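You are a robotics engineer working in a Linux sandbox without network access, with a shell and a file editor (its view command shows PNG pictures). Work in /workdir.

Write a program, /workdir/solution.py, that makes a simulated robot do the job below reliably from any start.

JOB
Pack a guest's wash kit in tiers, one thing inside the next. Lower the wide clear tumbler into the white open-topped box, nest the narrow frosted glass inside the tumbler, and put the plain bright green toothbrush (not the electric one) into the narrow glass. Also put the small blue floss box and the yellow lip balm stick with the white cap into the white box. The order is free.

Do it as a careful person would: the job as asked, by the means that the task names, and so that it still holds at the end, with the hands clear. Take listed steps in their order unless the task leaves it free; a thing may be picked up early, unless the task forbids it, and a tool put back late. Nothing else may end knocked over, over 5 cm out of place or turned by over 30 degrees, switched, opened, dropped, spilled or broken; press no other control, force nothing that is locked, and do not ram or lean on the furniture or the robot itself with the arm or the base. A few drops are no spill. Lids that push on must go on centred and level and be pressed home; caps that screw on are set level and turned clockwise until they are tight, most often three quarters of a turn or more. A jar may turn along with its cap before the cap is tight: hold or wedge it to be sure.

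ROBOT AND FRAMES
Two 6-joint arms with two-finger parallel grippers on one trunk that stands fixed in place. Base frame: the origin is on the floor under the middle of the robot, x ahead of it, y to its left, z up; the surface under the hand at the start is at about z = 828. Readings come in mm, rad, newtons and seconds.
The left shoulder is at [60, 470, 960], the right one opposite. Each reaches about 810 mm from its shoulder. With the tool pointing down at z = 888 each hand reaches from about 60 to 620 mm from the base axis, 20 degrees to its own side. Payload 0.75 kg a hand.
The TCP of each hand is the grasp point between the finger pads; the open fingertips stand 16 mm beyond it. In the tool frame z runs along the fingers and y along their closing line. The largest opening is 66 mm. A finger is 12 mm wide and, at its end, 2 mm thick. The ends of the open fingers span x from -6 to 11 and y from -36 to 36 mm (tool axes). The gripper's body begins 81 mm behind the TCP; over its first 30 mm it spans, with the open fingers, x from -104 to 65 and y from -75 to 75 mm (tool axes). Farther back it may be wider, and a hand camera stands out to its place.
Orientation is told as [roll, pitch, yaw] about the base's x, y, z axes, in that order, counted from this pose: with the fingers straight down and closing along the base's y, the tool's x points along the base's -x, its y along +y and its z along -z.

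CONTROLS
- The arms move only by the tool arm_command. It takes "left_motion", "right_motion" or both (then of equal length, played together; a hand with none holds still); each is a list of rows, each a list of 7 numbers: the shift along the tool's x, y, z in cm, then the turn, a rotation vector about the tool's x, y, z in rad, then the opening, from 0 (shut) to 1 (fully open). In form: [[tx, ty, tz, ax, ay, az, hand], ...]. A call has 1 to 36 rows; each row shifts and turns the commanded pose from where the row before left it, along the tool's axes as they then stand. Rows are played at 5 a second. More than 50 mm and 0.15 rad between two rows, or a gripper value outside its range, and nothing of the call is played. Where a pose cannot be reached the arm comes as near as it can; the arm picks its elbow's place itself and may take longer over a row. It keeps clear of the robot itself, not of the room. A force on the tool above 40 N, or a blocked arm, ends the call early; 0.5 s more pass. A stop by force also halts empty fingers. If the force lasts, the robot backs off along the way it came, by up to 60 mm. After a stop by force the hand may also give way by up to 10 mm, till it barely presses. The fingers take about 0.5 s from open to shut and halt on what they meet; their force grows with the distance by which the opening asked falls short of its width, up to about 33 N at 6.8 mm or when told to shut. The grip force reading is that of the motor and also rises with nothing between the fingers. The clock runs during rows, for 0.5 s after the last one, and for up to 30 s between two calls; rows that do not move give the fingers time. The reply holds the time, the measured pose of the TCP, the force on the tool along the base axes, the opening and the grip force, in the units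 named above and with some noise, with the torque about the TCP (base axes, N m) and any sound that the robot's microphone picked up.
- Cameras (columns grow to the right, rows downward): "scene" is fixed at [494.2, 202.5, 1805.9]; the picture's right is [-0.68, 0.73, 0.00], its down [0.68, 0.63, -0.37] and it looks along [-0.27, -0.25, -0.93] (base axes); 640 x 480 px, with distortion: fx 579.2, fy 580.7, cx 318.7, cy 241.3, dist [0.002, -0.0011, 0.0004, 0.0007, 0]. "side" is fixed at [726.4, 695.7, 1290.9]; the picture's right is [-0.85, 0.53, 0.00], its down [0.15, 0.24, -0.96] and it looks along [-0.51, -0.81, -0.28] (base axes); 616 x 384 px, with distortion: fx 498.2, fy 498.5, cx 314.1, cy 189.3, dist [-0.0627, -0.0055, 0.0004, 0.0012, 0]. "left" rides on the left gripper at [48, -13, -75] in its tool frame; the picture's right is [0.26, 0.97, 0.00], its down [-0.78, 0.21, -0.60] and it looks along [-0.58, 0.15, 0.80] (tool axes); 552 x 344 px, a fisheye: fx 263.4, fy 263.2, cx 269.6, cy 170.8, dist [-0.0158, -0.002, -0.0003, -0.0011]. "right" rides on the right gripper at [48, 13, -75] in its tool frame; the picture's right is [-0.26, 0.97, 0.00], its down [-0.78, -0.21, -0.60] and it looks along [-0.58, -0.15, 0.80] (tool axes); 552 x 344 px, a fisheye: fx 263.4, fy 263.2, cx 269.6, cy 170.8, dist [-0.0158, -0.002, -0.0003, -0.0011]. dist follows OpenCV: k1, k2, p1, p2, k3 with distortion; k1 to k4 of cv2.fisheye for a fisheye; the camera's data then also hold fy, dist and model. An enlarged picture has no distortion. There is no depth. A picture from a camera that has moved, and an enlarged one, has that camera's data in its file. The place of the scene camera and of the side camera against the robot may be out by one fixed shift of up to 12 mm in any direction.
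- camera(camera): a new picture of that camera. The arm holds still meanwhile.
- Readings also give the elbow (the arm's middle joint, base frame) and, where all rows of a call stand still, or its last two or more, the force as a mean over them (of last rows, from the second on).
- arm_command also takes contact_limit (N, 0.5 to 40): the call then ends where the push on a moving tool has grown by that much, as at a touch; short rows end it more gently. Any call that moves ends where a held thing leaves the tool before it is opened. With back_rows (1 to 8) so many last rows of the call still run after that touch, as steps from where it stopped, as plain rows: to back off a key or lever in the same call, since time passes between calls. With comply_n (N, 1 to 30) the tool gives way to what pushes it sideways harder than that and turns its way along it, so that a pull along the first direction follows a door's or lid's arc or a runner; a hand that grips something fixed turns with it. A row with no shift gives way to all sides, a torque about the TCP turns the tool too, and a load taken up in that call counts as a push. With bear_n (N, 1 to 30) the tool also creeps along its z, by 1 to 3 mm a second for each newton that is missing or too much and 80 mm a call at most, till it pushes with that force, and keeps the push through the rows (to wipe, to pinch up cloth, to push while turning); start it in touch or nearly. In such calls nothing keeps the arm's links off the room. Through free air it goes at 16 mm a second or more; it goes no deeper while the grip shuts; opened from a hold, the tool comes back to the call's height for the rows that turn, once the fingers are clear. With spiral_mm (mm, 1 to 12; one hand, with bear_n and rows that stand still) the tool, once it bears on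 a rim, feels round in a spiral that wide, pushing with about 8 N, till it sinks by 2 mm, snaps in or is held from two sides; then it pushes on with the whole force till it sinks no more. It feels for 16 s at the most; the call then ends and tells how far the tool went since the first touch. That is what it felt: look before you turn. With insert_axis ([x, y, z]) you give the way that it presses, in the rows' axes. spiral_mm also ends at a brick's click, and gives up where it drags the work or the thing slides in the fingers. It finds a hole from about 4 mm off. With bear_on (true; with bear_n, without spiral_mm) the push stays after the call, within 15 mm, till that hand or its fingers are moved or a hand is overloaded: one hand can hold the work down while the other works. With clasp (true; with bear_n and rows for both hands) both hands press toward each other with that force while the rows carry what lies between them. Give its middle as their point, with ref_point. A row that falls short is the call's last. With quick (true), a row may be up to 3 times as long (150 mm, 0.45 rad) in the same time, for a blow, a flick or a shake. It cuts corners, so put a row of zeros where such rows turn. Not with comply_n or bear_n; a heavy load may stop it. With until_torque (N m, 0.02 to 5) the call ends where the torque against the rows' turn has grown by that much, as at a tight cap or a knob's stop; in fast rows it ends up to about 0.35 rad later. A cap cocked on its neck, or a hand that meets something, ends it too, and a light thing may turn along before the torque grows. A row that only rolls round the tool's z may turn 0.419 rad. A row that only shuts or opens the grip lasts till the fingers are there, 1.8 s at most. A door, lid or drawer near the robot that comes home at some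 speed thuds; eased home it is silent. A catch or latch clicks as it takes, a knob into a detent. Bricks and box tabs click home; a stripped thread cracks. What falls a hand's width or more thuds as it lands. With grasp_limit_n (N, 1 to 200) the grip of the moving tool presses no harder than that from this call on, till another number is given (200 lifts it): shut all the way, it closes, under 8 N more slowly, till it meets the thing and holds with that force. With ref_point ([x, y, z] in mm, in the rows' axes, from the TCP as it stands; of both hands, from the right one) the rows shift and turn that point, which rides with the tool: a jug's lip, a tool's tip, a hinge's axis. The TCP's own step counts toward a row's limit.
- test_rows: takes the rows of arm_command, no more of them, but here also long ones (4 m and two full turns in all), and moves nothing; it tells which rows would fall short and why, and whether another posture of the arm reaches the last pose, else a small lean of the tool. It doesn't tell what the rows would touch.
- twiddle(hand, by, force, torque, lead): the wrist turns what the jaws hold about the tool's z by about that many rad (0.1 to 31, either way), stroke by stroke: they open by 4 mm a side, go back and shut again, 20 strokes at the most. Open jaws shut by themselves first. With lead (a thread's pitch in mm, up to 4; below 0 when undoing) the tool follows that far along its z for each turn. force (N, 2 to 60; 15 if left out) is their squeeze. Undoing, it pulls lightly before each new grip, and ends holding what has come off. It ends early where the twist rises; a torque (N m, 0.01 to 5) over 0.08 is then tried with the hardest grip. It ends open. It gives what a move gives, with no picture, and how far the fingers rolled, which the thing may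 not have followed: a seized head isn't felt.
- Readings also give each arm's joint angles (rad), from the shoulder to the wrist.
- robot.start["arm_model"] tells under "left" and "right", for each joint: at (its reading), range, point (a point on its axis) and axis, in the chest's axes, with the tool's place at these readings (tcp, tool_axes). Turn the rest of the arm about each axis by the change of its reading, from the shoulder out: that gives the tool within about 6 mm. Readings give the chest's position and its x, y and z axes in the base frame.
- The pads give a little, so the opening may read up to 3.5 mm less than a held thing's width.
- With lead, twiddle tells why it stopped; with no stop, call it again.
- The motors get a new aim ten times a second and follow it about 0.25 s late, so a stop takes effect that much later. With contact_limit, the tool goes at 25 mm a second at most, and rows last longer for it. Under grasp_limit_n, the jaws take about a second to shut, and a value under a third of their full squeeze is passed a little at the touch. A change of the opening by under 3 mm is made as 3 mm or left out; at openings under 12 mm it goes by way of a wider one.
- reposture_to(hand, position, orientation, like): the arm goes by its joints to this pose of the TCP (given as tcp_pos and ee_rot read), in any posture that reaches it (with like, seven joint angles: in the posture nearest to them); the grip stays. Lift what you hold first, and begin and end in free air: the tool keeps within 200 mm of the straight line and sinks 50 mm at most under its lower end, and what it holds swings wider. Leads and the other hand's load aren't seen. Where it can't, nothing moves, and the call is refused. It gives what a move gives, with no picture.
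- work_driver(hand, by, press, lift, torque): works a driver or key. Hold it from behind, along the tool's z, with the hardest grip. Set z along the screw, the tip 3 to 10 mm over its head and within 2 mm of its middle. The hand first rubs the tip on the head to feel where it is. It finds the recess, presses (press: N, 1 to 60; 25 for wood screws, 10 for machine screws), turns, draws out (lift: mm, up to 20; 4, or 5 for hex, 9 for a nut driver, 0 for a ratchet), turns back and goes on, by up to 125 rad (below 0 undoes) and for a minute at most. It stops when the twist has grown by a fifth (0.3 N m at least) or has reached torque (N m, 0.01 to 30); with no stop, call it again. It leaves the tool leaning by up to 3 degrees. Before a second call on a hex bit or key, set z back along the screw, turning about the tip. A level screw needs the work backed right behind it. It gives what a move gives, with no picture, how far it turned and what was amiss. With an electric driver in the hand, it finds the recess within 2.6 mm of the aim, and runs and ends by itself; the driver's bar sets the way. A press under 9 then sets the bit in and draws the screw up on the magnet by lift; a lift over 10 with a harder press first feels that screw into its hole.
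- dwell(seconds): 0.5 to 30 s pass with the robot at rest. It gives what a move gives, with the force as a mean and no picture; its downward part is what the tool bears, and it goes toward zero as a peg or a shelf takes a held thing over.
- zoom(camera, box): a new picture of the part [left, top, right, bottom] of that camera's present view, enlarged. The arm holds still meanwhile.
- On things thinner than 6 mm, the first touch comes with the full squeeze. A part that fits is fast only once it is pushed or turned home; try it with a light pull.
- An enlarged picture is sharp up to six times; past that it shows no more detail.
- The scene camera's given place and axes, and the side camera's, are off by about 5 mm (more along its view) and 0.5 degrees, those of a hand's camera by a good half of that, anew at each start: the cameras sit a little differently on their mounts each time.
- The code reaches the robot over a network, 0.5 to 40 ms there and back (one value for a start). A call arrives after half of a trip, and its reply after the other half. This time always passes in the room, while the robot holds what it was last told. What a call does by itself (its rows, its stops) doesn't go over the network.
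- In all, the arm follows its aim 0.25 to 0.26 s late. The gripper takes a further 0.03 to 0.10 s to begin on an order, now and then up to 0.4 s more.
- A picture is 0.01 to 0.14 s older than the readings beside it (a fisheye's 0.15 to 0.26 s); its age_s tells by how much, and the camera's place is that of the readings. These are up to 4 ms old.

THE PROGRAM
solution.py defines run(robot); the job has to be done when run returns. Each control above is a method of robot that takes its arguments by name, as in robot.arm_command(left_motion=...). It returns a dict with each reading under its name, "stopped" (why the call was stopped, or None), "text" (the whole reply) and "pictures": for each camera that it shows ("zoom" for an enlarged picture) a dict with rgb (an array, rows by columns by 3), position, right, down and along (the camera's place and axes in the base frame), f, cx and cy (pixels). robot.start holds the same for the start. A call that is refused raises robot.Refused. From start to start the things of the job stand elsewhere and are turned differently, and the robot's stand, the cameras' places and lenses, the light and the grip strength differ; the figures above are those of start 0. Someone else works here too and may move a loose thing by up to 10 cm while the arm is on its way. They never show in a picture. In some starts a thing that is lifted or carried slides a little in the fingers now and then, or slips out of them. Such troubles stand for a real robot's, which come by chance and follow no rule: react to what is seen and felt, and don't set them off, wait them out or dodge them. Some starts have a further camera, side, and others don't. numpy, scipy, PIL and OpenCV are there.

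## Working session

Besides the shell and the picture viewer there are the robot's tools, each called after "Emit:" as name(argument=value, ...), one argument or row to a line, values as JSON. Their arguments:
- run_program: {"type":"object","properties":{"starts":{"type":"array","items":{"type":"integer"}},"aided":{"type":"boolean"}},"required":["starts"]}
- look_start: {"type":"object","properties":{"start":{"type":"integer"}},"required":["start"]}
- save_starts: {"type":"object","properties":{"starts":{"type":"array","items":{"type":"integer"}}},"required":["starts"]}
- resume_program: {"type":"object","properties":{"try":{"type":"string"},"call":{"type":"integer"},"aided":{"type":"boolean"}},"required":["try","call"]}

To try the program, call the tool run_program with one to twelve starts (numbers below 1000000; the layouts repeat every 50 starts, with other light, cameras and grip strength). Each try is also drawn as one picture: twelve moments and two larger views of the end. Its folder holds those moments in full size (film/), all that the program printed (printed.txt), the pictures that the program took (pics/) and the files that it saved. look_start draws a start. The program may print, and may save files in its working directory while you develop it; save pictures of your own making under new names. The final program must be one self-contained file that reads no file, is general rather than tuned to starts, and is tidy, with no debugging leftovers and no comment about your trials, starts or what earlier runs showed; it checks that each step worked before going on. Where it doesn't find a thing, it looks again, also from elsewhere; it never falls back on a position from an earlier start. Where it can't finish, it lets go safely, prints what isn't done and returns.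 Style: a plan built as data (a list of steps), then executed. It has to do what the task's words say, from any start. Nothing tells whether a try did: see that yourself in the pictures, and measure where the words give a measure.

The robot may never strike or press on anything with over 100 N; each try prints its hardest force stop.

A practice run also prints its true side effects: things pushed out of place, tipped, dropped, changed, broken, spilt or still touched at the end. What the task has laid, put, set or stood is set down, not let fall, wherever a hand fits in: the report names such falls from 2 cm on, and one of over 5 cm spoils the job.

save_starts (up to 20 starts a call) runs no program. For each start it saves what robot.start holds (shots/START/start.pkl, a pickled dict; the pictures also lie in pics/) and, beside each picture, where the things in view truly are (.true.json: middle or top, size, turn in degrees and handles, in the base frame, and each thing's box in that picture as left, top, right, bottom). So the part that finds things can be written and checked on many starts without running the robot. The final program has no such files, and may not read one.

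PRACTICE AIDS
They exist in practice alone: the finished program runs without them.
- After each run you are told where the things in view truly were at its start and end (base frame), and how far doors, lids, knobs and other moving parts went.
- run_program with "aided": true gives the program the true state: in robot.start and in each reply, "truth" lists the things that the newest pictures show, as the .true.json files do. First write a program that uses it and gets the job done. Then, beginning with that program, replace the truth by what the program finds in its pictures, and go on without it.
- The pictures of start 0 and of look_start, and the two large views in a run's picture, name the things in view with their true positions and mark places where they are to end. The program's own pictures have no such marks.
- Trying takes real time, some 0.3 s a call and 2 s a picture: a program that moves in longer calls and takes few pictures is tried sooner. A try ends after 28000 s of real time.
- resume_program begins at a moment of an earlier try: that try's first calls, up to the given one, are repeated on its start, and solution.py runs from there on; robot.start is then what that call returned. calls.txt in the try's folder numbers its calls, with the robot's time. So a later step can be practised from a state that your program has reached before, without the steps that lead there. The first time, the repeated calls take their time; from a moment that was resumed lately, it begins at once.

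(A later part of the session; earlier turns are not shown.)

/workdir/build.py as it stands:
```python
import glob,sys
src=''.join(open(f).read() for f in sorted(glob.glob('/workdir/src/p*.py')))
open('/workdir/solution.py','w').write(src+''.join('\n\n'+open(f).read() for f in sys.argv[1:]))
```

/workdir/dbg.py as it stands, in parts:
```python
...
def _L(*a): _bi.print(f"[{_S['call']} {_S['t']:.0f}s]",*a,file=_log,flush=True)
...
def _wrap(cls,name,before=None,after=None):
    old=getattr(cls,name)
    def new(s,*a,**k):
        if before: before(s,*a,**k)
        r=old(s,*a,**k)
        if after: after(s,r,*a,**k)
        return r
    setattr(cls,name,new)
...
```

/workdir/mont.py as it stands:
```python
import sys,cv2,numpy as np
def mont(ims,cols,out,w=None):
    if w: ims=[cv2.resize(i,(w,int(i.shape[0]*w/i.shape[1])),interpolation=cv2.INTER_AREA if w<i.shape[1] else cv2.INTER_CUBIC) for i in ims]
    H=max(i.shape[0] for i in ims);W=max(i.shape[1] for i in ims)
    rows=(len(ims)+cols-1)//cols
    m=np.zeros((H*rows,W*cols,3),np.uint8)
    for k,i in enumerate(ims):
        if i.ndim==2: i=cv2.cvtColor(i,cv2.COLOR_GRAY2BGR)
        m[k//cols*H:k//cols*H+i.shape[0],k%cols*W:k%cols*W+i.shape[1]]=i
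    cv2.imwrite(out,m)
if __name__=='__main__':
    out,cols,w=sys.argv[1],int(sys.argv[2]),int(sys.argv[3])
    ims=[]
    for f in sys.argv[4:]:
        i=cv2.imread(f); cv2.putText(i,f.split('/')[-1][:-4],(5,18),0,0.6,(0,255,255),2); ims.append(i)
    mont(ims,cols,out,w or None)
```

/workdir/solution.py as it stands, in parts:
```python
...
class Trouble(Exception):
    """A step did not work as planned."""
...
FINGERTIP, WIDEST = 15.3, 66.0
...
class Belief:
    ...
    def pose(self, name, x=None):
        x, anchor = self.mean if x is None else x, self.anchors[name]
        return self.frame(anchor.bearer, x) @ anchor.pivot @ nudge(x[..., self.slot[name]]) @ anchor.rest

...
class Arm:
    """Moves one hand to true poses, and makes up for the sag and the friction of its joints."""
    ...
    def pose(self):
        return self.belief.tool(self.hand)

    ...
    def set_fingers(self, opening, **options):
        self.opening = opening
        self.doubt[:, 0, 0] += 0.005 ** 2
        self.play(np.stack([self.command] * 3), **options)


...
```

```bash
cd /workdir && awk -F'[][ ]' '$2>=245 && $2<=276' runs/022_start73/log.txt; ls runs/022_start73 | head -100 | tr '\n' ' '; cat runs/022_start73/printed.txt | tail -20
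```

```text
[245 414s]   fit s bal:0.6/0.59 jump 1.8  held [419.2  19.8 878. ] tilt 2.9 true [422.0, 19.0, 874.0] 1
[245 414s] PLACE put the lip balm into the white box
[245 414s]   low until [413.   21.7 915. ] of [ 261.8   60.5 1045.1]
[248 427s]   fit l box:0.6/0.87 tum:0.8/0.83 flo:0.9/0.51? bal:1.0/0.57 jump 0.9  held [ 324.5   55.5 1015. ] tilt 13.8 true [326.0, 55.0, 1011.0] 14
[249 427s]   fit s box:0.7/0.95 jump 0.0 
[253 438s]   fit l box:0.8/0.96 tum:0.6/0.47? flo:0.7/0.55 bal:0.9/0.56 bru:0.6/0.92 jump 0.7  held [ 256.2   58.1 1006.6] tilt 2.7 true [258.0, 58.0, 1003.0] 4
[254 438s]   fit s box:0.9/0.97 jump 0.1 
[255 440s]   settle [ 0.1 -0.2 -0.7] 0.4
[256 440s]   fit l box:0.7/0.99 tum:0.7/0.44? flo:0.7/0.72 bal:1.0/0.48? bru:0.7/0.86 jump 0.5  held [ 256.   58. 1001.] tilt 0.3 true [258.0, 57.0, 998.0] 1
[257 440s]   fit s box:0.8/0.96 jump 0.1 
[258 440s]   fit s  jump 0.0  held [ 256.   58. 1001.] tilt 0.3 true [258.0, 57.0, 998.0] 1
[258 440s]   fit l bal:1.0/0.50? jump 0.0  held [ 256.   58. 1001.] tilt 0.3 true [258.0, 57.0, 998.0] 1
[258 440s]   fit l bal:1.0/0.48? jump 0.0  held [ 256.   58. 1001.] tilt 0.3 true [258.0, 57.0, 998.0] 1
[259 441s]   settle [ 0.1 -0.2 -0.1] 0.4
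[262 445s]   lower [-0.3  0.7 -0.9] F [4.4, -6.8, 6.1]
[263 446s]   settle [ 0.   0.2 -0.3] 0.1
[269 455s] STOP stopped in row 6 (left hand): the force on the tool passed its limit at 40 N (the readings are from after the stop); the commanded pose is now the measured one [262.4, 51.2, 920.4] w 16.7
[270 459s]   lower [ 1.3 -2.9  7.5] F [-1.6, 5.0, 7.8]
[270 459s] LETGO balm [258.   53.6 847.5]
[271 461s]   fingers 24 -> 23.7
[274 472s]   fit l box:0.7/0.97 tum:0.7/0.79 flo:0.5/0.34? bal:0.2/0.00? jump 0.3 
[275 472s]   fit s  jump 0.0 
[275 472s]   fit l  jump 0.0 
[276 472s] PICK glass right lean 40 cost 7.3 from [ 577.8 -150.   828. ] to [330.4  68.2 844. ]
calls.txt f004.jpg f005.jpg f006.jpg f008.jpg f012.jpg f014.jpg f016.jpg f018.jpg f020.jpg f022.jpg f025.jpg f027.jpg f029.jpg f031.jpg f036.jpg f037.jpg f039.jpg f040.jpg f042.jpg f043.jpg f049.jpg f050.jpg f051.jpg f053.jpg f054.jpg f055.jpg f058.jpg f066.jpg f067.jpg f073.jpg f075.jpg f078.jpg f084.jpg f089.jpg f090.jpg f093.jpg f094.jpg f096.jpg f097.jpg f116.jpg f120.jpg f122.jpg f124.jpg f130.jpg f139.jpg f144.jpg f146.jpg f149.jpg f155.jpg f160.jpg f161.jpg f164.jpg f165.jpg f167.jpg f168.jpg f185.jpg f192.jpg f193.jpg f195.jpg f197.jpg f203.jpg f205.jpg f208.jpg f210.jpg f223.jpg f230.jpg f232.jpg f237.jpg f244.jpg f245.jpg f248.jpg f249.jpg f253.jpg f254.jpg f256.jpg f257.jpg f258.jpg f274.jpg f275.jpg f293.jpg f294.jpg f296.jpg f301.jpg f307.jpg f310.jpg f311.jpg f314.jpg f315.jpg f320.jpg f321.jpg f337.jpg f338.jpg f340.jpg f343.jpg f344.jpg f347.jpg f348.jpg f354.jpg f355.jpg [133] Trouble: dropped
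[463] The wash kit is packed.
```

```bash
cd /workdir && cat > inj.py <<'EOF'
# practice only: drop things on purpose to exercise the recovery
_rng=np.random.default_rng(int(_time.time()*1000)%2**31); _J={}
_DROP={n:'high' for n in list(_rng.choice(['floss','balm'],1))+list(_rng.choice(['floss','balm','brush'],1))}
_wrap(Job,'place',lambda s,st:_J.update(job=s,step=st))
_pass=Arm.pass_through
def _pass2(s,path,pace,touching):
    job=_J.get('job'); name=job and job.held and job.held.hand==s.hand and job.held.name
    if name in _DROP and touching and _J['step'].name==name and _J['step'].holder:
        _DROP.pop(name); _L('>> INJECT',name,s.belief.pose(name)[:3,3])
        s.set_fingers(min(WIDEST,s.width+9)); s.set_fingers(0); raise Trouble('dropped')
    return _pass(s,path,pace,touching)
Arm.pass_through=_pass2
EOF
python3 build.py dbg.py inj.py && python3 -c "import ast;ast.parse(open('solution.py').read())"
```

```text
(no output)
```

Emit:
run_program(
  starts=[78,79,80,81,82,83],
  aided=true,
)

```text
start 78: the program ran to its end; ended at 758 s after 502 calls; force stops 0; side effects: none; picture: runs/023_start78/film.png
truly, at the start (base frame, mm): rinsing cup middle [407.0, 195.0, 874.0], turned -106.0 degrees; brush box middle [571.0, 58.0, 890.0], turned 13.0 degrees; toothbrush glass middle [593.0, -146.0, 881.0], turned -123.0 degrees; toothbrush middle [334.0, -70.0, 833.0], turned -90.0 degrees; floss box middle [413.0, 91.0, 853.0], turned -134.0 degrees; lip balm middle [380.0, -160.0, 856.0], turned -90.0 degrees; lip balm cap middle [380.0, -160.0, 881.0], turned -90.0 degrees; soap dispenser pump middle [688.0, 220.0, 988.0], slid to -0.0 (shut 0.0, open 14.0); ultraviolet box start button middle [563.0, 340.0, 861.0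], slid to -0.0 (shut 0.0, open 3.0); cleaning sponge middle [600.0, 190.0, 843.0]
truly, at the end (base frame, mm): rinsing cup middle [525.0, 54.0, 878.0], turned 67.0 degrees; brush box middle [545.0, 70.0, 890.0], turned 32.0 degrees; toothbrush glass middle [528.0, 53.0, 897.0], turned 64.0 degrees; toothbrush middle [513.0, 52.0, 946.0], turned 116.0 degrees; floss box middle [560.0, 109.0, 857.0], turned 28.0 degrees; lip balm middle [592.0, 101.0, 860.0], turned 31.0 degrees; ultraviolet box lid middle [634.0, 420.0, 885.0], turned to -0.0 degrees (shut 0.0, open 100.0); ultraviolet box middle [616.0, 420.0, 853.0], turned -90.0 degrees
truly, parts that move: soap dispenser pump slides from 0 (shut) to 14 (open) mm: -0 at the start, -0 to -0 on the way, -0 at the end; ultraviolet box start button slides from 0 (shut) to 3 (open) mm: -0 at the start, -0 to -0 on the way, -0 at the end; ultraviolet box lid turns from 0 (shut) to 100 (open) degrees: -0 at the start, -0 to -0 on the way, -0 at the end; battery charger power switch turns from 0 (shut) to 12 (open) degrees: -0 at the start, -0 to -0 on the way, -0 at the end; battery tester test button slides from 0 (shut) to 3 (open) mm: -0 at the start, -0 to -0 on the way, -0 at the end; middle vanity drawer slides from 0 (shut) to 350 (open) mm: 0 at the start, 0 to 0 on the way, 0 at the end; top vanity drawer slides from 0 (shut) to 350 (open) mm: 0 at the start, 0 to 0 on the way, 0 at the end
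[139] Trouble: dropped
[397] Trouble: dropped
[414] Trouble: the toothbrush caught on a rim
[502] The wash kit is packed.

start 79: the program ran to its end; ended at 712 s after 460 calls; force stops 0; side effects: none; picture: runs/023_start79/film.png
truly, at the start (base frame, mm): rinsing cup middle [404.0, 38.0, 874.0], turned -168.0 degrees; brush box middle [589.0, -18.0, 890.0], turned -74.0 degrees; toothbrush glass middle [430.0, -123.0, 881.0], turned 177.0 degrees; toothbrush middle [334.0, -70.0, 833.0], turned -90.0 degrees; floss box middle [325.0, 150.0, 853.0], turned -105.0 degrees; lip balm middle [380.0, -160.0, 856.0], turned -90.0 degrees; lip balm cap middle [380.0, -160.0, 881.0], turned -90.0 degrees; cleaning sponge middle [600.0, 190.0, 843.0]
truly, at the end (base frame, mm): rinsing cup middle [577.0, -22.0, 878.0], turned -136.0 degrees; brush box middle [572.0, 1.0, 890.0], turned -74.0 degrees; toothbrush glass middle [575.0, -20.0, 897.0], turned -78.0 degrees; toothbrush middle [570.0, -2.0, 945.0], turned 105.0 degrees; floss box middle [582.0, 49.0, 857.0], turned 107.0 degrees; lip balm middle [556.0, 53.0, 860.0], turned 107.0 degrees; ultraviolet box start button middle [563.0, 340.0, 861.0], slid to -0.0 (shut 0.0, open 3.0); ultraviolet box lid middle [634.0, 420.0, 885.0], turned to -0.0 degrees (shut 0.0, open 100.0); ultraviolet box middle [616.0, 420.0, 853.0], turned -90.0 degrees
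truly, parts that move: ultraviolet box start button slides from 0 (shut) to 3 (open) mm: -0 at the start, -0 to -0 on the way, -0 at the end; ultraviolet box lid turns from 0 (shut) to 100 (open) degrees: -0 at the start, -0 to -0 on the way, -0 at the end; soap dispenser pump slides from 0 (shut) to 14 (open) mm: -0 at the start, -0 to -0 on the way, -0 at the end; battery tester test button slides from 0 (shut) to 3 (open) mm: -0 at the start, -0 to -0 on the way, -0 at the end; battery charger power switch turns from 0 (shut) to 12 (open) degrees: -0 at the start, -0 to -0 on the way, -0 at the end
[183] Trouble: dropped
[256] Trouble: dropped
[265] Trouble: the lip balm does not show where it should be
[460] Not done: put the lip balm into the white box

start 80: the program ran to its end; ended at 554 s after 369 calls; force stops 0; side effects: none; picture: runs/023_start80/film.png
truly, at the start (base frame, mm): rinsing cup middle [278.0, 223.0, 874.0], turned 90.0 degrees; brush box middle [479.0, -41.0, 890.0], turned -51.0 degrees; toothbrush glass middle [491.0, -261.0, 881.0], turned -80.0 degrees; toothbrush middle [284.0, -70.0, 833.0], turned -90.0 degrees; floss box middle [290.0, 83.0, 853.0], turned -65.0 degrees; lip balm middle [330.0, -160.0, 856.0], turned -90.0 degrees; lip balm cap middle [330.0, -160.0, 881.0], turned -90.0 degrees; soap dispenser pump middle [638.0, 220.0, 988.0], slid to -0.0 (shut 0.0, open 14.0); cleaning sponge middle [550.0, 190.0, 843.0]; ultraviolet box start button middle [513.0, 340.0, 861.0], slid to -0.0 (shut 0.0, open 3.0)
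truly, at the end (base frame, mm): rinsing cup middle [456.0, -11.0, 878.0], turned -120.0 degrees; brush box middle [471.0, -28.0, 890.0], turned -51.0 degrees; toothbrush glass middle [459.0, -12.0, 897.0], turned 21.0 degrees; toothbrush middle [457.0, 7.0, 945.0], turned 88.0 degrees; floss box middle [479.0, -79.0, 857.0], turned 128.0 degrees; lip balm middle [504.0, -73.0, 860.0], turned 153.0 degrees; ultraviolet box start button middle [513.0, 340.0, 861.0], slid to -0.0 (shut 0.0, open 3.0); ultraviolet box lid middle [584.0, 420.0, 885.0], turned to -0.0 degrees (shut 0.0, open 100.0); ultraviolet box middle [566.0, 420.0, 853.0], turned -90.0 degrees; basin tap lever middle [675.0, -625.0, 1027.0], turned to -0.0 degrees (shut 0.0, open 26.0); rechargeable battery middle [530.0, 700.0, 853.0], turned -80.0 degrees; battery tester middle [580.0, 620.0, 848.0], turned -84.0 degrees
truly, parts that move: soap dispenser pump slides from 0 (shut) to 14 (open) mm: -0 at the start, -0 to -0 on the way, -0 at the end; ultraviolet box start button slides from 0 (shut) to 3 (open) mm: -0 at the start, -0 to -0 on the way, -0 at the end; ultraviolet box lid turns from 0 (shut) to 100 (open) degrees: -0 at the start, -0 to -0 on the way, -0 at the end; basin tap lever turns from 0 (shut) to 26 (open) degrees: -0 at the start, -0 to -0 on the way, -0 at the end; battery charger power switch turns from 0 (shut) to 12 (open) degrees: -0 at the start, -0 to -0 on the way, -0 at the end; top vanity drawer slides from 0 (shut) to 350 (open) mm: 0 at the start, 0 to 0 on the way, 0 at the end; middle vanity drawer slides from 0 (shut) to 350 (open) mm: 0 at the start, 0 to 0 on the way, 0 at the end; battery tester test button slides from 0 (shut) to 3 (open) mm: -0 at the start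, -0 to -0 on the way, -0 at the end
[149] Trouble: dropped
[369] The wash kit is packed.

start 81: the program ran to its end; ended at 683 s after 482 calls; force stops 0; side effects: none; picture: runs/023_start81/film.png
truly, at the start (base frame, mm): rinsing cup middle [388.0, 143.0, 874.0], turned 80.0 degrees; brush box middle [611.0, -132.0, 890.0], turned 38.0 degrees; toothbrush glass middle [534.0, -276.0, 881.0], turned -44.0 degrees; toothbrush middle [384.0, -70.0, 833.0], turned -90.0 degrees; floss box middle [448.0, 60.0, 853.0], turned -172.0 degrees; lip balm middle [430.0, -160.0, 856.0], turned -90.0 degrees; lip balm cap middle [430.0, -160.0, 881.0], turned -90.0 degrees
truly, at the end (base frame, mm): rinsing cup middle [630.0, -112.0, 878.0], turned -3.0 degrees; brush box middle [608.0, -130.0, 890.0], turned 39.0 degrees; toothbrush glass middle [632.0, -110.0, 897.0], turned -16.0 degrees; toothbrush middle [633.0, -91.0, 945.0], turned 98.0 degrees; floss box middle [560.0, -141.0, 857.0], turned 38.0 degrees; lip balm middle [571.0, -160.0, 860.0], turned -154.0 degrees; ultraviolet box start button middle [613.0, 340.0, 861.0], slid to -0.0 (shut 0.0, open 3.0)
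truly, parts that move: ultraviolet box start button slides from 0 (shut) to 3 (open) mm: -0 at the start, -0 to -0 on the way, -0 at the end; soap dispenser pump slides from 0 (shut) to 14 (open) mm: -0 at the start, -0 to -0 on the way, -0 at the end; ultraviolet box lid turns from 0 (shut) to 100 (open) degrees: -0 at the start, -0 to -0 on the way, -0 at the end; basin tap lever turns from 0 (shut) to 26 (open) degrees: -0 at the start, -0 to -0 on the way, -0 at the end; top vanity drawer slides from 0 (shut) to 350 (open) mm: 0 at the start, 0 to 0 on the way, 0 at the end; middle vanity drawer slides from 0 (shut) to 350 (open) mm: 0 at the start, 0 to 0 on the way, 0 at the end
[283] Trouble: dropped
[441] Trouble: dropped
[482] The wash kit is packed.

start 82: the program ran to its end; ended at 1572 s after 808 calls; force stops 0; side effects: none; picture: runs/023_start82/film.png
truly, at the start (base frame, mm): rinsing cup middle [447.0, 153.0, 874.0], turned -156.0 degrees; brush box middle [441.0, -24.0, 890.0], turned 4.0 degrees; toothbrush glass middle [474.0, -345.0, 881.0], turned -127.0 degrees; toothbrush middle [334.0, -120.0, 833.0], turned -90.0 degrees; floss box middle [343.0, 110.0, 853.0], turned 164.0 degrees; lip balm middle [380.0, -210.0, 856.0], turned -90.0 degrees; lip balm cap middle [380.0, -210.0, 881.0], turned -90.0 degrees; cleaning sponge middle [600.0, 140.0, 843.0]; soap dispenser pump middle [688.0, 170.0, 988.0], slid to -0.0 (shut 0.0, open 14.0)
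truly, at the end (base frame, mm): rinsing cup middle [444.0, 2.0, 878.0], turned -129.0 degrees; brush box middle [422.0, -3.0, 890.0], turned 13.0 degrees; toothbrush glass middle [441.0, 1.0, 897.0], turned -23.0 degrees; toothbrush middle [437.0, -12.0, 944.0], turned 179.0 degrees; floss box middle [375.0, 3.0, 857.0], turned -167.0 degrees; lip balm middle [367.0, -20.0, 860.0], turned -121.0 degrees; battery tester test button middle [596.0, 566.0, 851.0], slid to -0.0 (shut 0.0, open 3.0); ultraviolet box start button middle [563.0, 290.0, 861.0], slid to -0.0 (shut 0.0, open 3.0); rechargeable battery middle [580.0, 650.0, 853.0], turned -80.0 degrees; ultraviolet box lid middle [634.0, 370.0, 885.0], turned to -0.0 degrees (shut 0.0, open 100.0)
truly, parts that move: soap dispenser pump slides from 0 (shut) to 14 (open) mm: -0 at the start, -0 to -0 on the way, -0 at the end; battery tester test button slides from 0 (shut) to 3 (open) mm: -0 at the start, -0 to -0 on the way, -0 at the end; ultraviolet box start button slides from 0 (shut) to 3 (open) mm: -0 at the start, -0 to -0 on the way, -0 at the end; ultraviolet box lid turns from 0 (shut) to 100 (open) degrees: -0 at the start, -0 to -0 on the way, -0 at the end; basin tap lever turns from 0 (shut) to 26 (open) degrees: -0 at the start, -0 to -0 on the way, -0 at the end; top vanity drawer slides from 0 (shut) to 350 (open) mm: 0 at the start, 0 to 0 on the way, 0 at the end; middle vanity drawer slides from 0 (shut) to 350 (open) mm: 0 at the start, 0 to 0 on the way, 0 at the end
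[292] Trouble: dropped
[302] Trouble: the lip balm does not show where it should be
[322] Trouble: the lip balm is not where it was
[342] Trouble: the lip balm is not where it was
[362] Trouble: the lip balm is not where it was
[383] Trouble: the lip balm is not where it was
[404] Trouble: the lip balm is not where it was
[425] Trouble: the lip balm is not where it was
[446] Trouble: the lip balm is not where it was
[467] Trouble: the lip balm is not where it was
[488] Trouble: the lip balm is not where it was
[510] Trouble: not found: lip balm
[530] Trouble: the lip balm is not where it was
[699] Trouble: dropped
[808] Not done: put the lip balm into the white box

start 83: the program ran to its end; ended at 623 s after 423 calls; force stops 0; side effects: none; picture: runs/023_start83/film.png
truly, at the start (base frame, mm): rinsing cup middle [474.0, 104.0, 874.0], turned -74.0 degrees; brush box middle [532.0, -73.0, 890.0], turned -67.0 degrees; toothbrush glass middle [504.0, -316.0, 881.0], turned 69.0 degrees; toothbrush middle [334.0, -120.0, 833.0], turned -90.0 degrees; floss box middle [371.0, 188.0, 853.0], turned 1.0 degrees; lip balm middle [380.0, -210.0, 856.0], turned -90.0 degrees; lip balm cap middle [380.0, -210.0, 881.0], turned -90.0 degrees; cleaning sponge middle [600.0, 140.0, 843.0]
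truly, at the end (base frame, mm): rinsing cup middle [510.0, -52.0, 878.0], turned -85.0 degrees; brush box middle [515.0, -78.0, 890.0], turned -77.0 degrees; toothbrush glass middle [509.0, -52.0, 897.0], turned -53.0 degrees; toothbrush middle [496.0, -52.0, 944.0], turned 104.0 degrees; floss box middle [504.0, -123.0, 857.0], turned -77.0 degrees; lip balm middle [527.0, -131.0, 860.0], turned 47.0 degrees; ultraviolet box start button middle [563.0, 290.0, 861.0], slid to -0.0 (shut 0.0, open 3.0); rechargeable battery middle [580.0, 650.0, 853.0], turned -80.0 degrees; ultraviolet box lid middle [634.0, 370.0, 885.0], turned to -0.0 degrees (shut 0.0, open 100.0)
truly, parts that move: ultraviolet box start button slides from 0 (shut) to 3 (open) mm: -0 at the start, -0 to -0 on the way, -0 at the end; ultraviolet box lid turns from 0 (shut) to 100 (open) degrees: -0 at the start, -0 to -0 on the way, -0 at the end; soap dispenser pump slides from 0 (shut) to 14 (open) mm: -0 at the start, -0 to -0 on the way, -0 at the end; battery tester test button slides from 0 (shut) to 3 (open) mm: -0 at the start, -0 to -0 on the way, -0 at the end; middle vanity drawer slides from 0 (shut) to 350 (open) mm: 0 at the start, 0 to 0 on the way, 0 at the end; basin tap lever turns from 0 (shut) to 26 (open) degrees: -0 at the start, -0 to -0 on the way, -0 at the end
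[248] Trouble: dropped
[286] Trouble: dropped
[423] The wash kit is packed.
```

```bash
cd /workdir; awk -F'[][ ]' '$2>=248 && $2<=300' runs/023_start79/log.txt; echo; awk -F'[][ ]' '$2>=284 && $2<=345' runs/023_start82/log.txt
```

```text
[249 396s]   fit l box:0.4/0.86 bal:0.9/0.73 jump 0.3  held [ 485.1  259.4 1007.3] tilt 0.4 true [486.0, 262.0, 1003.0] 0
[250 396s]   fit s box:0.6/0.98 jump 0.0 
[251 398s]   settle [-0.5 -1.1 -0.2] 0.3
[252 398s]   fit l box:0.4/0.83 bal:1.0/0.78 jump 0.6  held [ 480.9  258.4 1001.6] tilt 0.3 true [482.0, 261.0, 997.0] 1
[253 398s]   fit s box:0.6/1.00 jump 0.0 
[254 399s]   settle [-0.2 -1.  -0.4] 0.2
[254 399s] >> INJECT balm [481.5 259.7 968.6]
[255 400s] TEXT heard: thud
[255 400s]   fingers 26.4 -> 26.3
[256 403s]   fingers 0 -> 0.0
[256 403s] >> Trouble: dropped
[256 403s] LETGO balm [481.9 260.7 969.1]
[257 404s]   fingers 24 -> 24.1
[259 406s]   fit l box:0.3/1.00 jump 0.4 
[260 406s]   fit s  jump 0.0 
[260 406s]   fit l  jump 0.0 
[264 411s]   fit s  jump 0.0 
[265 411s] >> Trouble: the lip balm does not show where it should be
[268 416s]   fit l box:0.8/0.96 tum:0.5/0.75 bru:0.5/0.64 jump 1.5 
[270 420s]   fit l box:0.3/0.67 gla:0.5/0.77 bru:0.7/0.95 jump 1.2 
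[272 426s]   fit l box:0.7/1.00 tum:0.8/0.75 gla:0.8/0.26! flo:1.0/0.76 bru:0.3/0.62? jump 2.0 
[274 432s]   fit l box:0.4/0.97 tum:0.2/0.73? bru:0.9/0.81 jump 0.9 
[277 439s]   fit r gla:1.0/0.80 bru:0.8/0.83 jump 0.3 
[277 439s]   fit r bal:1.0/0.62 jump 11.0 
[278 443s] >> Plan: move the narrow glass to where it is easier to take; put the narrow glass into the tumbler; put the white box back; put the toothbrush into the narrow glass
[278 443s] PICK glass right lean 30 cost 2.3 from [ 427.5 -126.5  828. ] to [400.  20. 828.]
[280 472s]   fingers 66.0 -> 65.5
[282 478s]   fit r gla:0.7/1.00 bal:0.5/0.12! jump 1.3 
[284 480s]   fit r gla:1.0/0.89 jump 0.5 
[286 482s]   settle [-0.4 -0.3 -0.9] 0.2
[287 482s]   fit r gla:1.0/0.98 jump 0.6 
[289 485s]   lower [-0.2  0.2  1.3] F [2.1, 4.8, 7.3]
[290 486s]   settle [-0.4  0.1  1. ] 0.1
[291 488s]   fingers 0 -> 48.1
[293 490s]   fit r gla:1.0/0.70 jump 1.3  held [ 426.8 -127.   895.1] tilt 1.1 true [430.0, -124.0, 894.0] 1
[293 490s] PLACE move the narrow glass to where it is easier to take
[295 494s]   fit r box:0.4/0.82 gla:1.0/0.64 bal:0.2/0.18? jump 0.9  held [412.1 -34.6 927.7] tilt 1.8 true [414.0, -31.0, 926.0] 2
[298 497s]   fit s bru:0.6/0.24? jump 0.0 
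[298 497s]   fit s bru:0.6/0.24? jump 0.0 
[299 497s]   fit r box:0.4/0.95 gla:1.0/0.80 bal:0.5/0.08! jump 0.7  held [399.1  19.8 902.9] tilt 0.5 true [402.0, 23.0, 901.0] 1
[300 499s]   settle [-0.7 -0.3 -0.1] 0.1

[284 429s]   fit l box:0.4/0.91 gla:0.8/0.38? bal:0.9/0.73 bru:0.5/0.74 jump 0.5  held [ 380.4  245.5 1007.2] tilt 0.3 true [376.0, 247.0, 1003.0] 1
[285 429s]   fit s box:0.9/0.79 jump 0.0 
[287 431s]   settle [ 0.2 -0.1 -1.2] 0.3
[288 431s]   fit l box:0.4/0.86 gla:0.7/0.41? bal:0.9/0.77 bru:0.5/0.74 jump 0.8  held [ 380.7  245.7 1001.6] tilt 0.5 true [376.0, 247.0, 997.0] 1
[289 431s]   fit s box:0.9/0.79 jump 0.0 
[290 433s]   settle [-0.4 -0.3 -0.2] 0.3
[290 433s] >> INJECT balm [379.8 246.9 968.8]
[291 435s] TEXT heard: thud
[291 435s]   fingers 26.2 -> 26.2
[292 438s]   fingers 0 -> 0.0
[292 438s] >> Trouble: dropped
[292 438s] LETGO balm [379.9 246.9 968.8]
[293 439s]   fingers 24 -> 24.0
[295 440s]   fit l box:0.3/1.00 gla:0.5/0.43? bru:0.6/0.72 jump 0.4 
[296 440s]   fit s  jump 0.0 
[296 440s]   fit l  jump 0.0 
[301 449s]   fit s  jump 0.0 
[302 449s] >> Trouble: the lip balm does not show where it should be
[308 454s]   fit l box:0.9/0.89 tum:0.9/0.91 flo:0.3/0.87? jump 0.3 
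[310 458s]   fit l box:0.3/1.00 gla:1.0/0.23! bru:0.8/0.92 jump 0.5 
[312 464s]   fit l box:0.3/1.00 gla:1.0/0.44? bru:0.2/0.64? jump 0.5 
[314 470s]   fit l box:0.8/0.93 tum:0.6/0.68 bru:0.8/0.88 jump 0.7 
[317 476s]   fit r gla:1.0/0.55? bru:0.9/0.82 jump 0.8 
[319 481s]   fit r box:1.0/0.90 tum:1.0/0.63 gla:0.3/0.14? bru:0.9/0.94 jump 0.9 
[319 481s]   fit r bal:1.0/0.61 jump 1.4 
[320 487s] >> Plan: put the white box back; put the narrow glass into the tumbler; put the toothbrush into the narrow glass
[320 487s] PICK box left lean 30 cost 3.8 from [402.8 298.3 828. ] to [443.9 -22.5 828. ]
[322 487s]   fit s bal:1.0/0.02! jump 0.0 
[322 487s]   fit s bal:1.0/0.27! jump 0.0 
[322 487s] >> Trouble: the lip balm is not where it was
[328 522s]   fit l box:0.9/0.86 tum:0.9/0.95 flo:0.3/0.81? jump 0.2 
[330 526s]   fit l box:0.3/0.96 gla:1.0/0.19! bru:0.8/0.96 jump 0.3 
[332 532s]   fit l box:0.3/1.00 gla:1.0/0.37? bru:0.2/0.79? jump 0.5 
[334 538s]   fit l box:0.8/0.93 tum:0.7/0.64 bru:0.9/0.84 jump 0.6 
[337 545s]   fit r gla:1.0/0.48? bru:0.9/0.86 jump 0.5 
[339 549s]   fit r box:1.0/0.91 tum:1.0/0.63 gla:0.3/0.27? bru:0.9/0.94 jump 0.3 
[339 549s]   fit r bal:1.0/0.57 jump 5.3 
[340 555s] >> Plan: put the white box back; put the narrow glass into the tumbler; put the toothbrush into the narrow glass
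[340 555s] PICK box left lean 30 cost 5.8 from [402.8 298.3 828. ] to [443.9 -22.5 828. ]
[342 555s]   fit s bal:0.9/0.13! jump 0.0 
[342 555s]   fit s bal:1.0/0.22! jump 0.0 
[342 555s] >> Trouble: the lip balm is not where it was
```

```bash
cd /workdir && sed -n 255,268p runs/023_start79/calls.txt | cut -c1-150; ls runs/023_start79/pics | awk '$0>="255" && $0<="270"' | tr '\n' ' '; echo; sed -n 290,325p runs/023_start82/calls.txt | cut -c1-150; ls runs/023_start82/pics | head -200 | tr '\n' ' '
```

```text
255 400.5 s arm_command
256 402.6 s arm_command
257 403.9 s arm_command
258 405.6 s arm_command
259 405.7 s camera
260 406.3 s zoom
261 406.6 s camera
262 411.0 s arm_command
263 411.0 s camera
264 411.1 s zoom
265 411.7 s camera
266 411.7 s camera
267 415.7 s arm_command
268 415.7 s camera
255_left.json 255_left.png 257_left.json 257_left.png 258_zoom.json 258_zoom.png 260_left.json 260_left.png 261_zoom.json 261_zoom.png 268_left.json 268_left.png 
290 432.8 s arm_command
291 435.4 s arm_command
292 437.5 s arm_command
293 438.8 s arm_command
294 440.5 s arm_command
295 440.5 s camera
296 440.8 s zoom
297 441.1 s camera
298 445.0 s arm_command
299 448.9 s arm_command
300 448.9 s camera
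301 449.0 s zoom
302 449.2 s camera
303 449.2 s camera
304 450.0 s zoom
305 450.0 s zoom
306 450.1 s zoom
307 453.5 s arm_command
308 453.5 s camera
309 457.9 s arm_command
310 457.9 s camera
311 463.8 s arm_command
312 463.8 s camera
313 469.6 s arm_command
314 469.6 s camera
315 472.7 s arm_command
316 476.1 s arm_command
317 476.1 s camera
318 480.9 s arm_command
319 480.9 s camera
320 487.2 s arm_command
321 517.2 s camera
322 517.3 s zoom
323 517.5 s camera
324 518.4 s zoom
325 518.5 s zoom
000_left.json 000_left.png 000_right.json 000_right.png 000_scene.json 000_scene.png 000_side.json 000_side.png 004_scene.json 004_scene.png 005_zoom.json 005_zoom.png 006_zoom.json 006_zoom.png 007_zoom.json 007_zoom.png 009_zoom.json 009_zoom.png 010_zoom.json 010_zoom.png 011_zoom.json 011_zoom.png 012_zoom.json 012_zoom.png 013_zoom.json 013_zoom.png 014_zoom.json 014_zoom.png 017_left.json 017_left.png 020_left.json 020_left.png 023_left.json 023_left.png 026_left.json 026_left.png 030_right.json 030_right.png 032_right.json 032_right.png 035_right.json 035_right.png 038_right.json 038_right.png 040_scene.json 040_scene.png 044_left.json 044_left.png 046_left.json 046_left.png 048_left.json 048_left.png 056_left.json 056_left.png 059_left.json 059_left.png 061_scene.json 061_scene.png 062_left.json 062_left.png 064_left.json 064_left.png 078_left.json 078_left.png 079_scene.json 079_scene.png 082_left.json 082_left.png 085_left.json 085_left.png 086_zoom.json 086_zoom.png 088_left.json 088_left.png 089_zoom.json 089_zoom.png 096_left.json 096_left.png 097_zoom.json 097_zoom.png 100_scene.json 100_scene.png 101_left.json 101_left.png 106_left.json 106_left.png 116_left.json 116_left.png 117_zoom.json 117_zoom.png 118_scene.json 118_scene.png 121_left.json 121_left.png 122_zoom.json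 122_zoom.png 123_zoom.json 123_zoom.png 125_left.json 125_left.png 127_zoom.json 127_zoom.png 128_zoom.json 128_zoom.png 131_left.json 131_left.png 132_zoom.json 132_zoom.png 133_zoom.json 133_zoom.png 139_left.json 139_left.png 140_zoom.json 140_zoom.png 142_zoom.json 142_zoom.png 144_left.json 144_left.png 145_zoom.json 145_zoom.png 147_scene.json 147_scene.png 155_left.json 155_left.png 156_zoom.json 156_zoom.png 157_scene.json 157_scene.png 161_left.json 161_left.png 164_left.json 164_left.png 166_left.json 166_left.png 172_left.json 172_left.png 176_left.json 176_left.png 177_zoom.json 177_zoom.png 179_scene.json 179_scene.png 180_left.json 180_left.png 181_zoom.json 181_zoom.png 183_left.json 183_left.png 184_zoom.json 184_zoom.png 202_left.json 202_left.png 203_scene.json 203_scene.png 206_left.json 206_left.png 208_left.json 208_left.png 210_left.json 210_left.png 217_left.json 217_left.png 219_scene.json 219_scene.png 222_left.json 222_left.png 223_zoom.json 223_zoom.png 225_scene.json 225_scene.png 226_left.json 226_left.png 227_zoom.json 227_zoom.png 229_left.json 229_left.png 230_zoom.json 230_zoom.png 247_left.json 247_left.png 249_scene.json 249_scene.png 252_right.json 252_right.png 253_zoom.json 253_zoom.png 254_zoom.json 254_zoom.png 256_right.json 256_right.png 257_zoom.json 257_zoom.png 260_right.json 260_right.png 261_zoom.json 261_zoom.png 268_right.json 268_right.png 269_zoom.json 269_zoom.png 
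```

```bash
cd /workdir && python3 mont.py v/g1.png 2 900 runs/023_start82/f319.jpg runs/023_start79/f277.jpg runs/023_start82/f295.jpg runs/023_start82/f308.jpg
```

```text
(no output)
```

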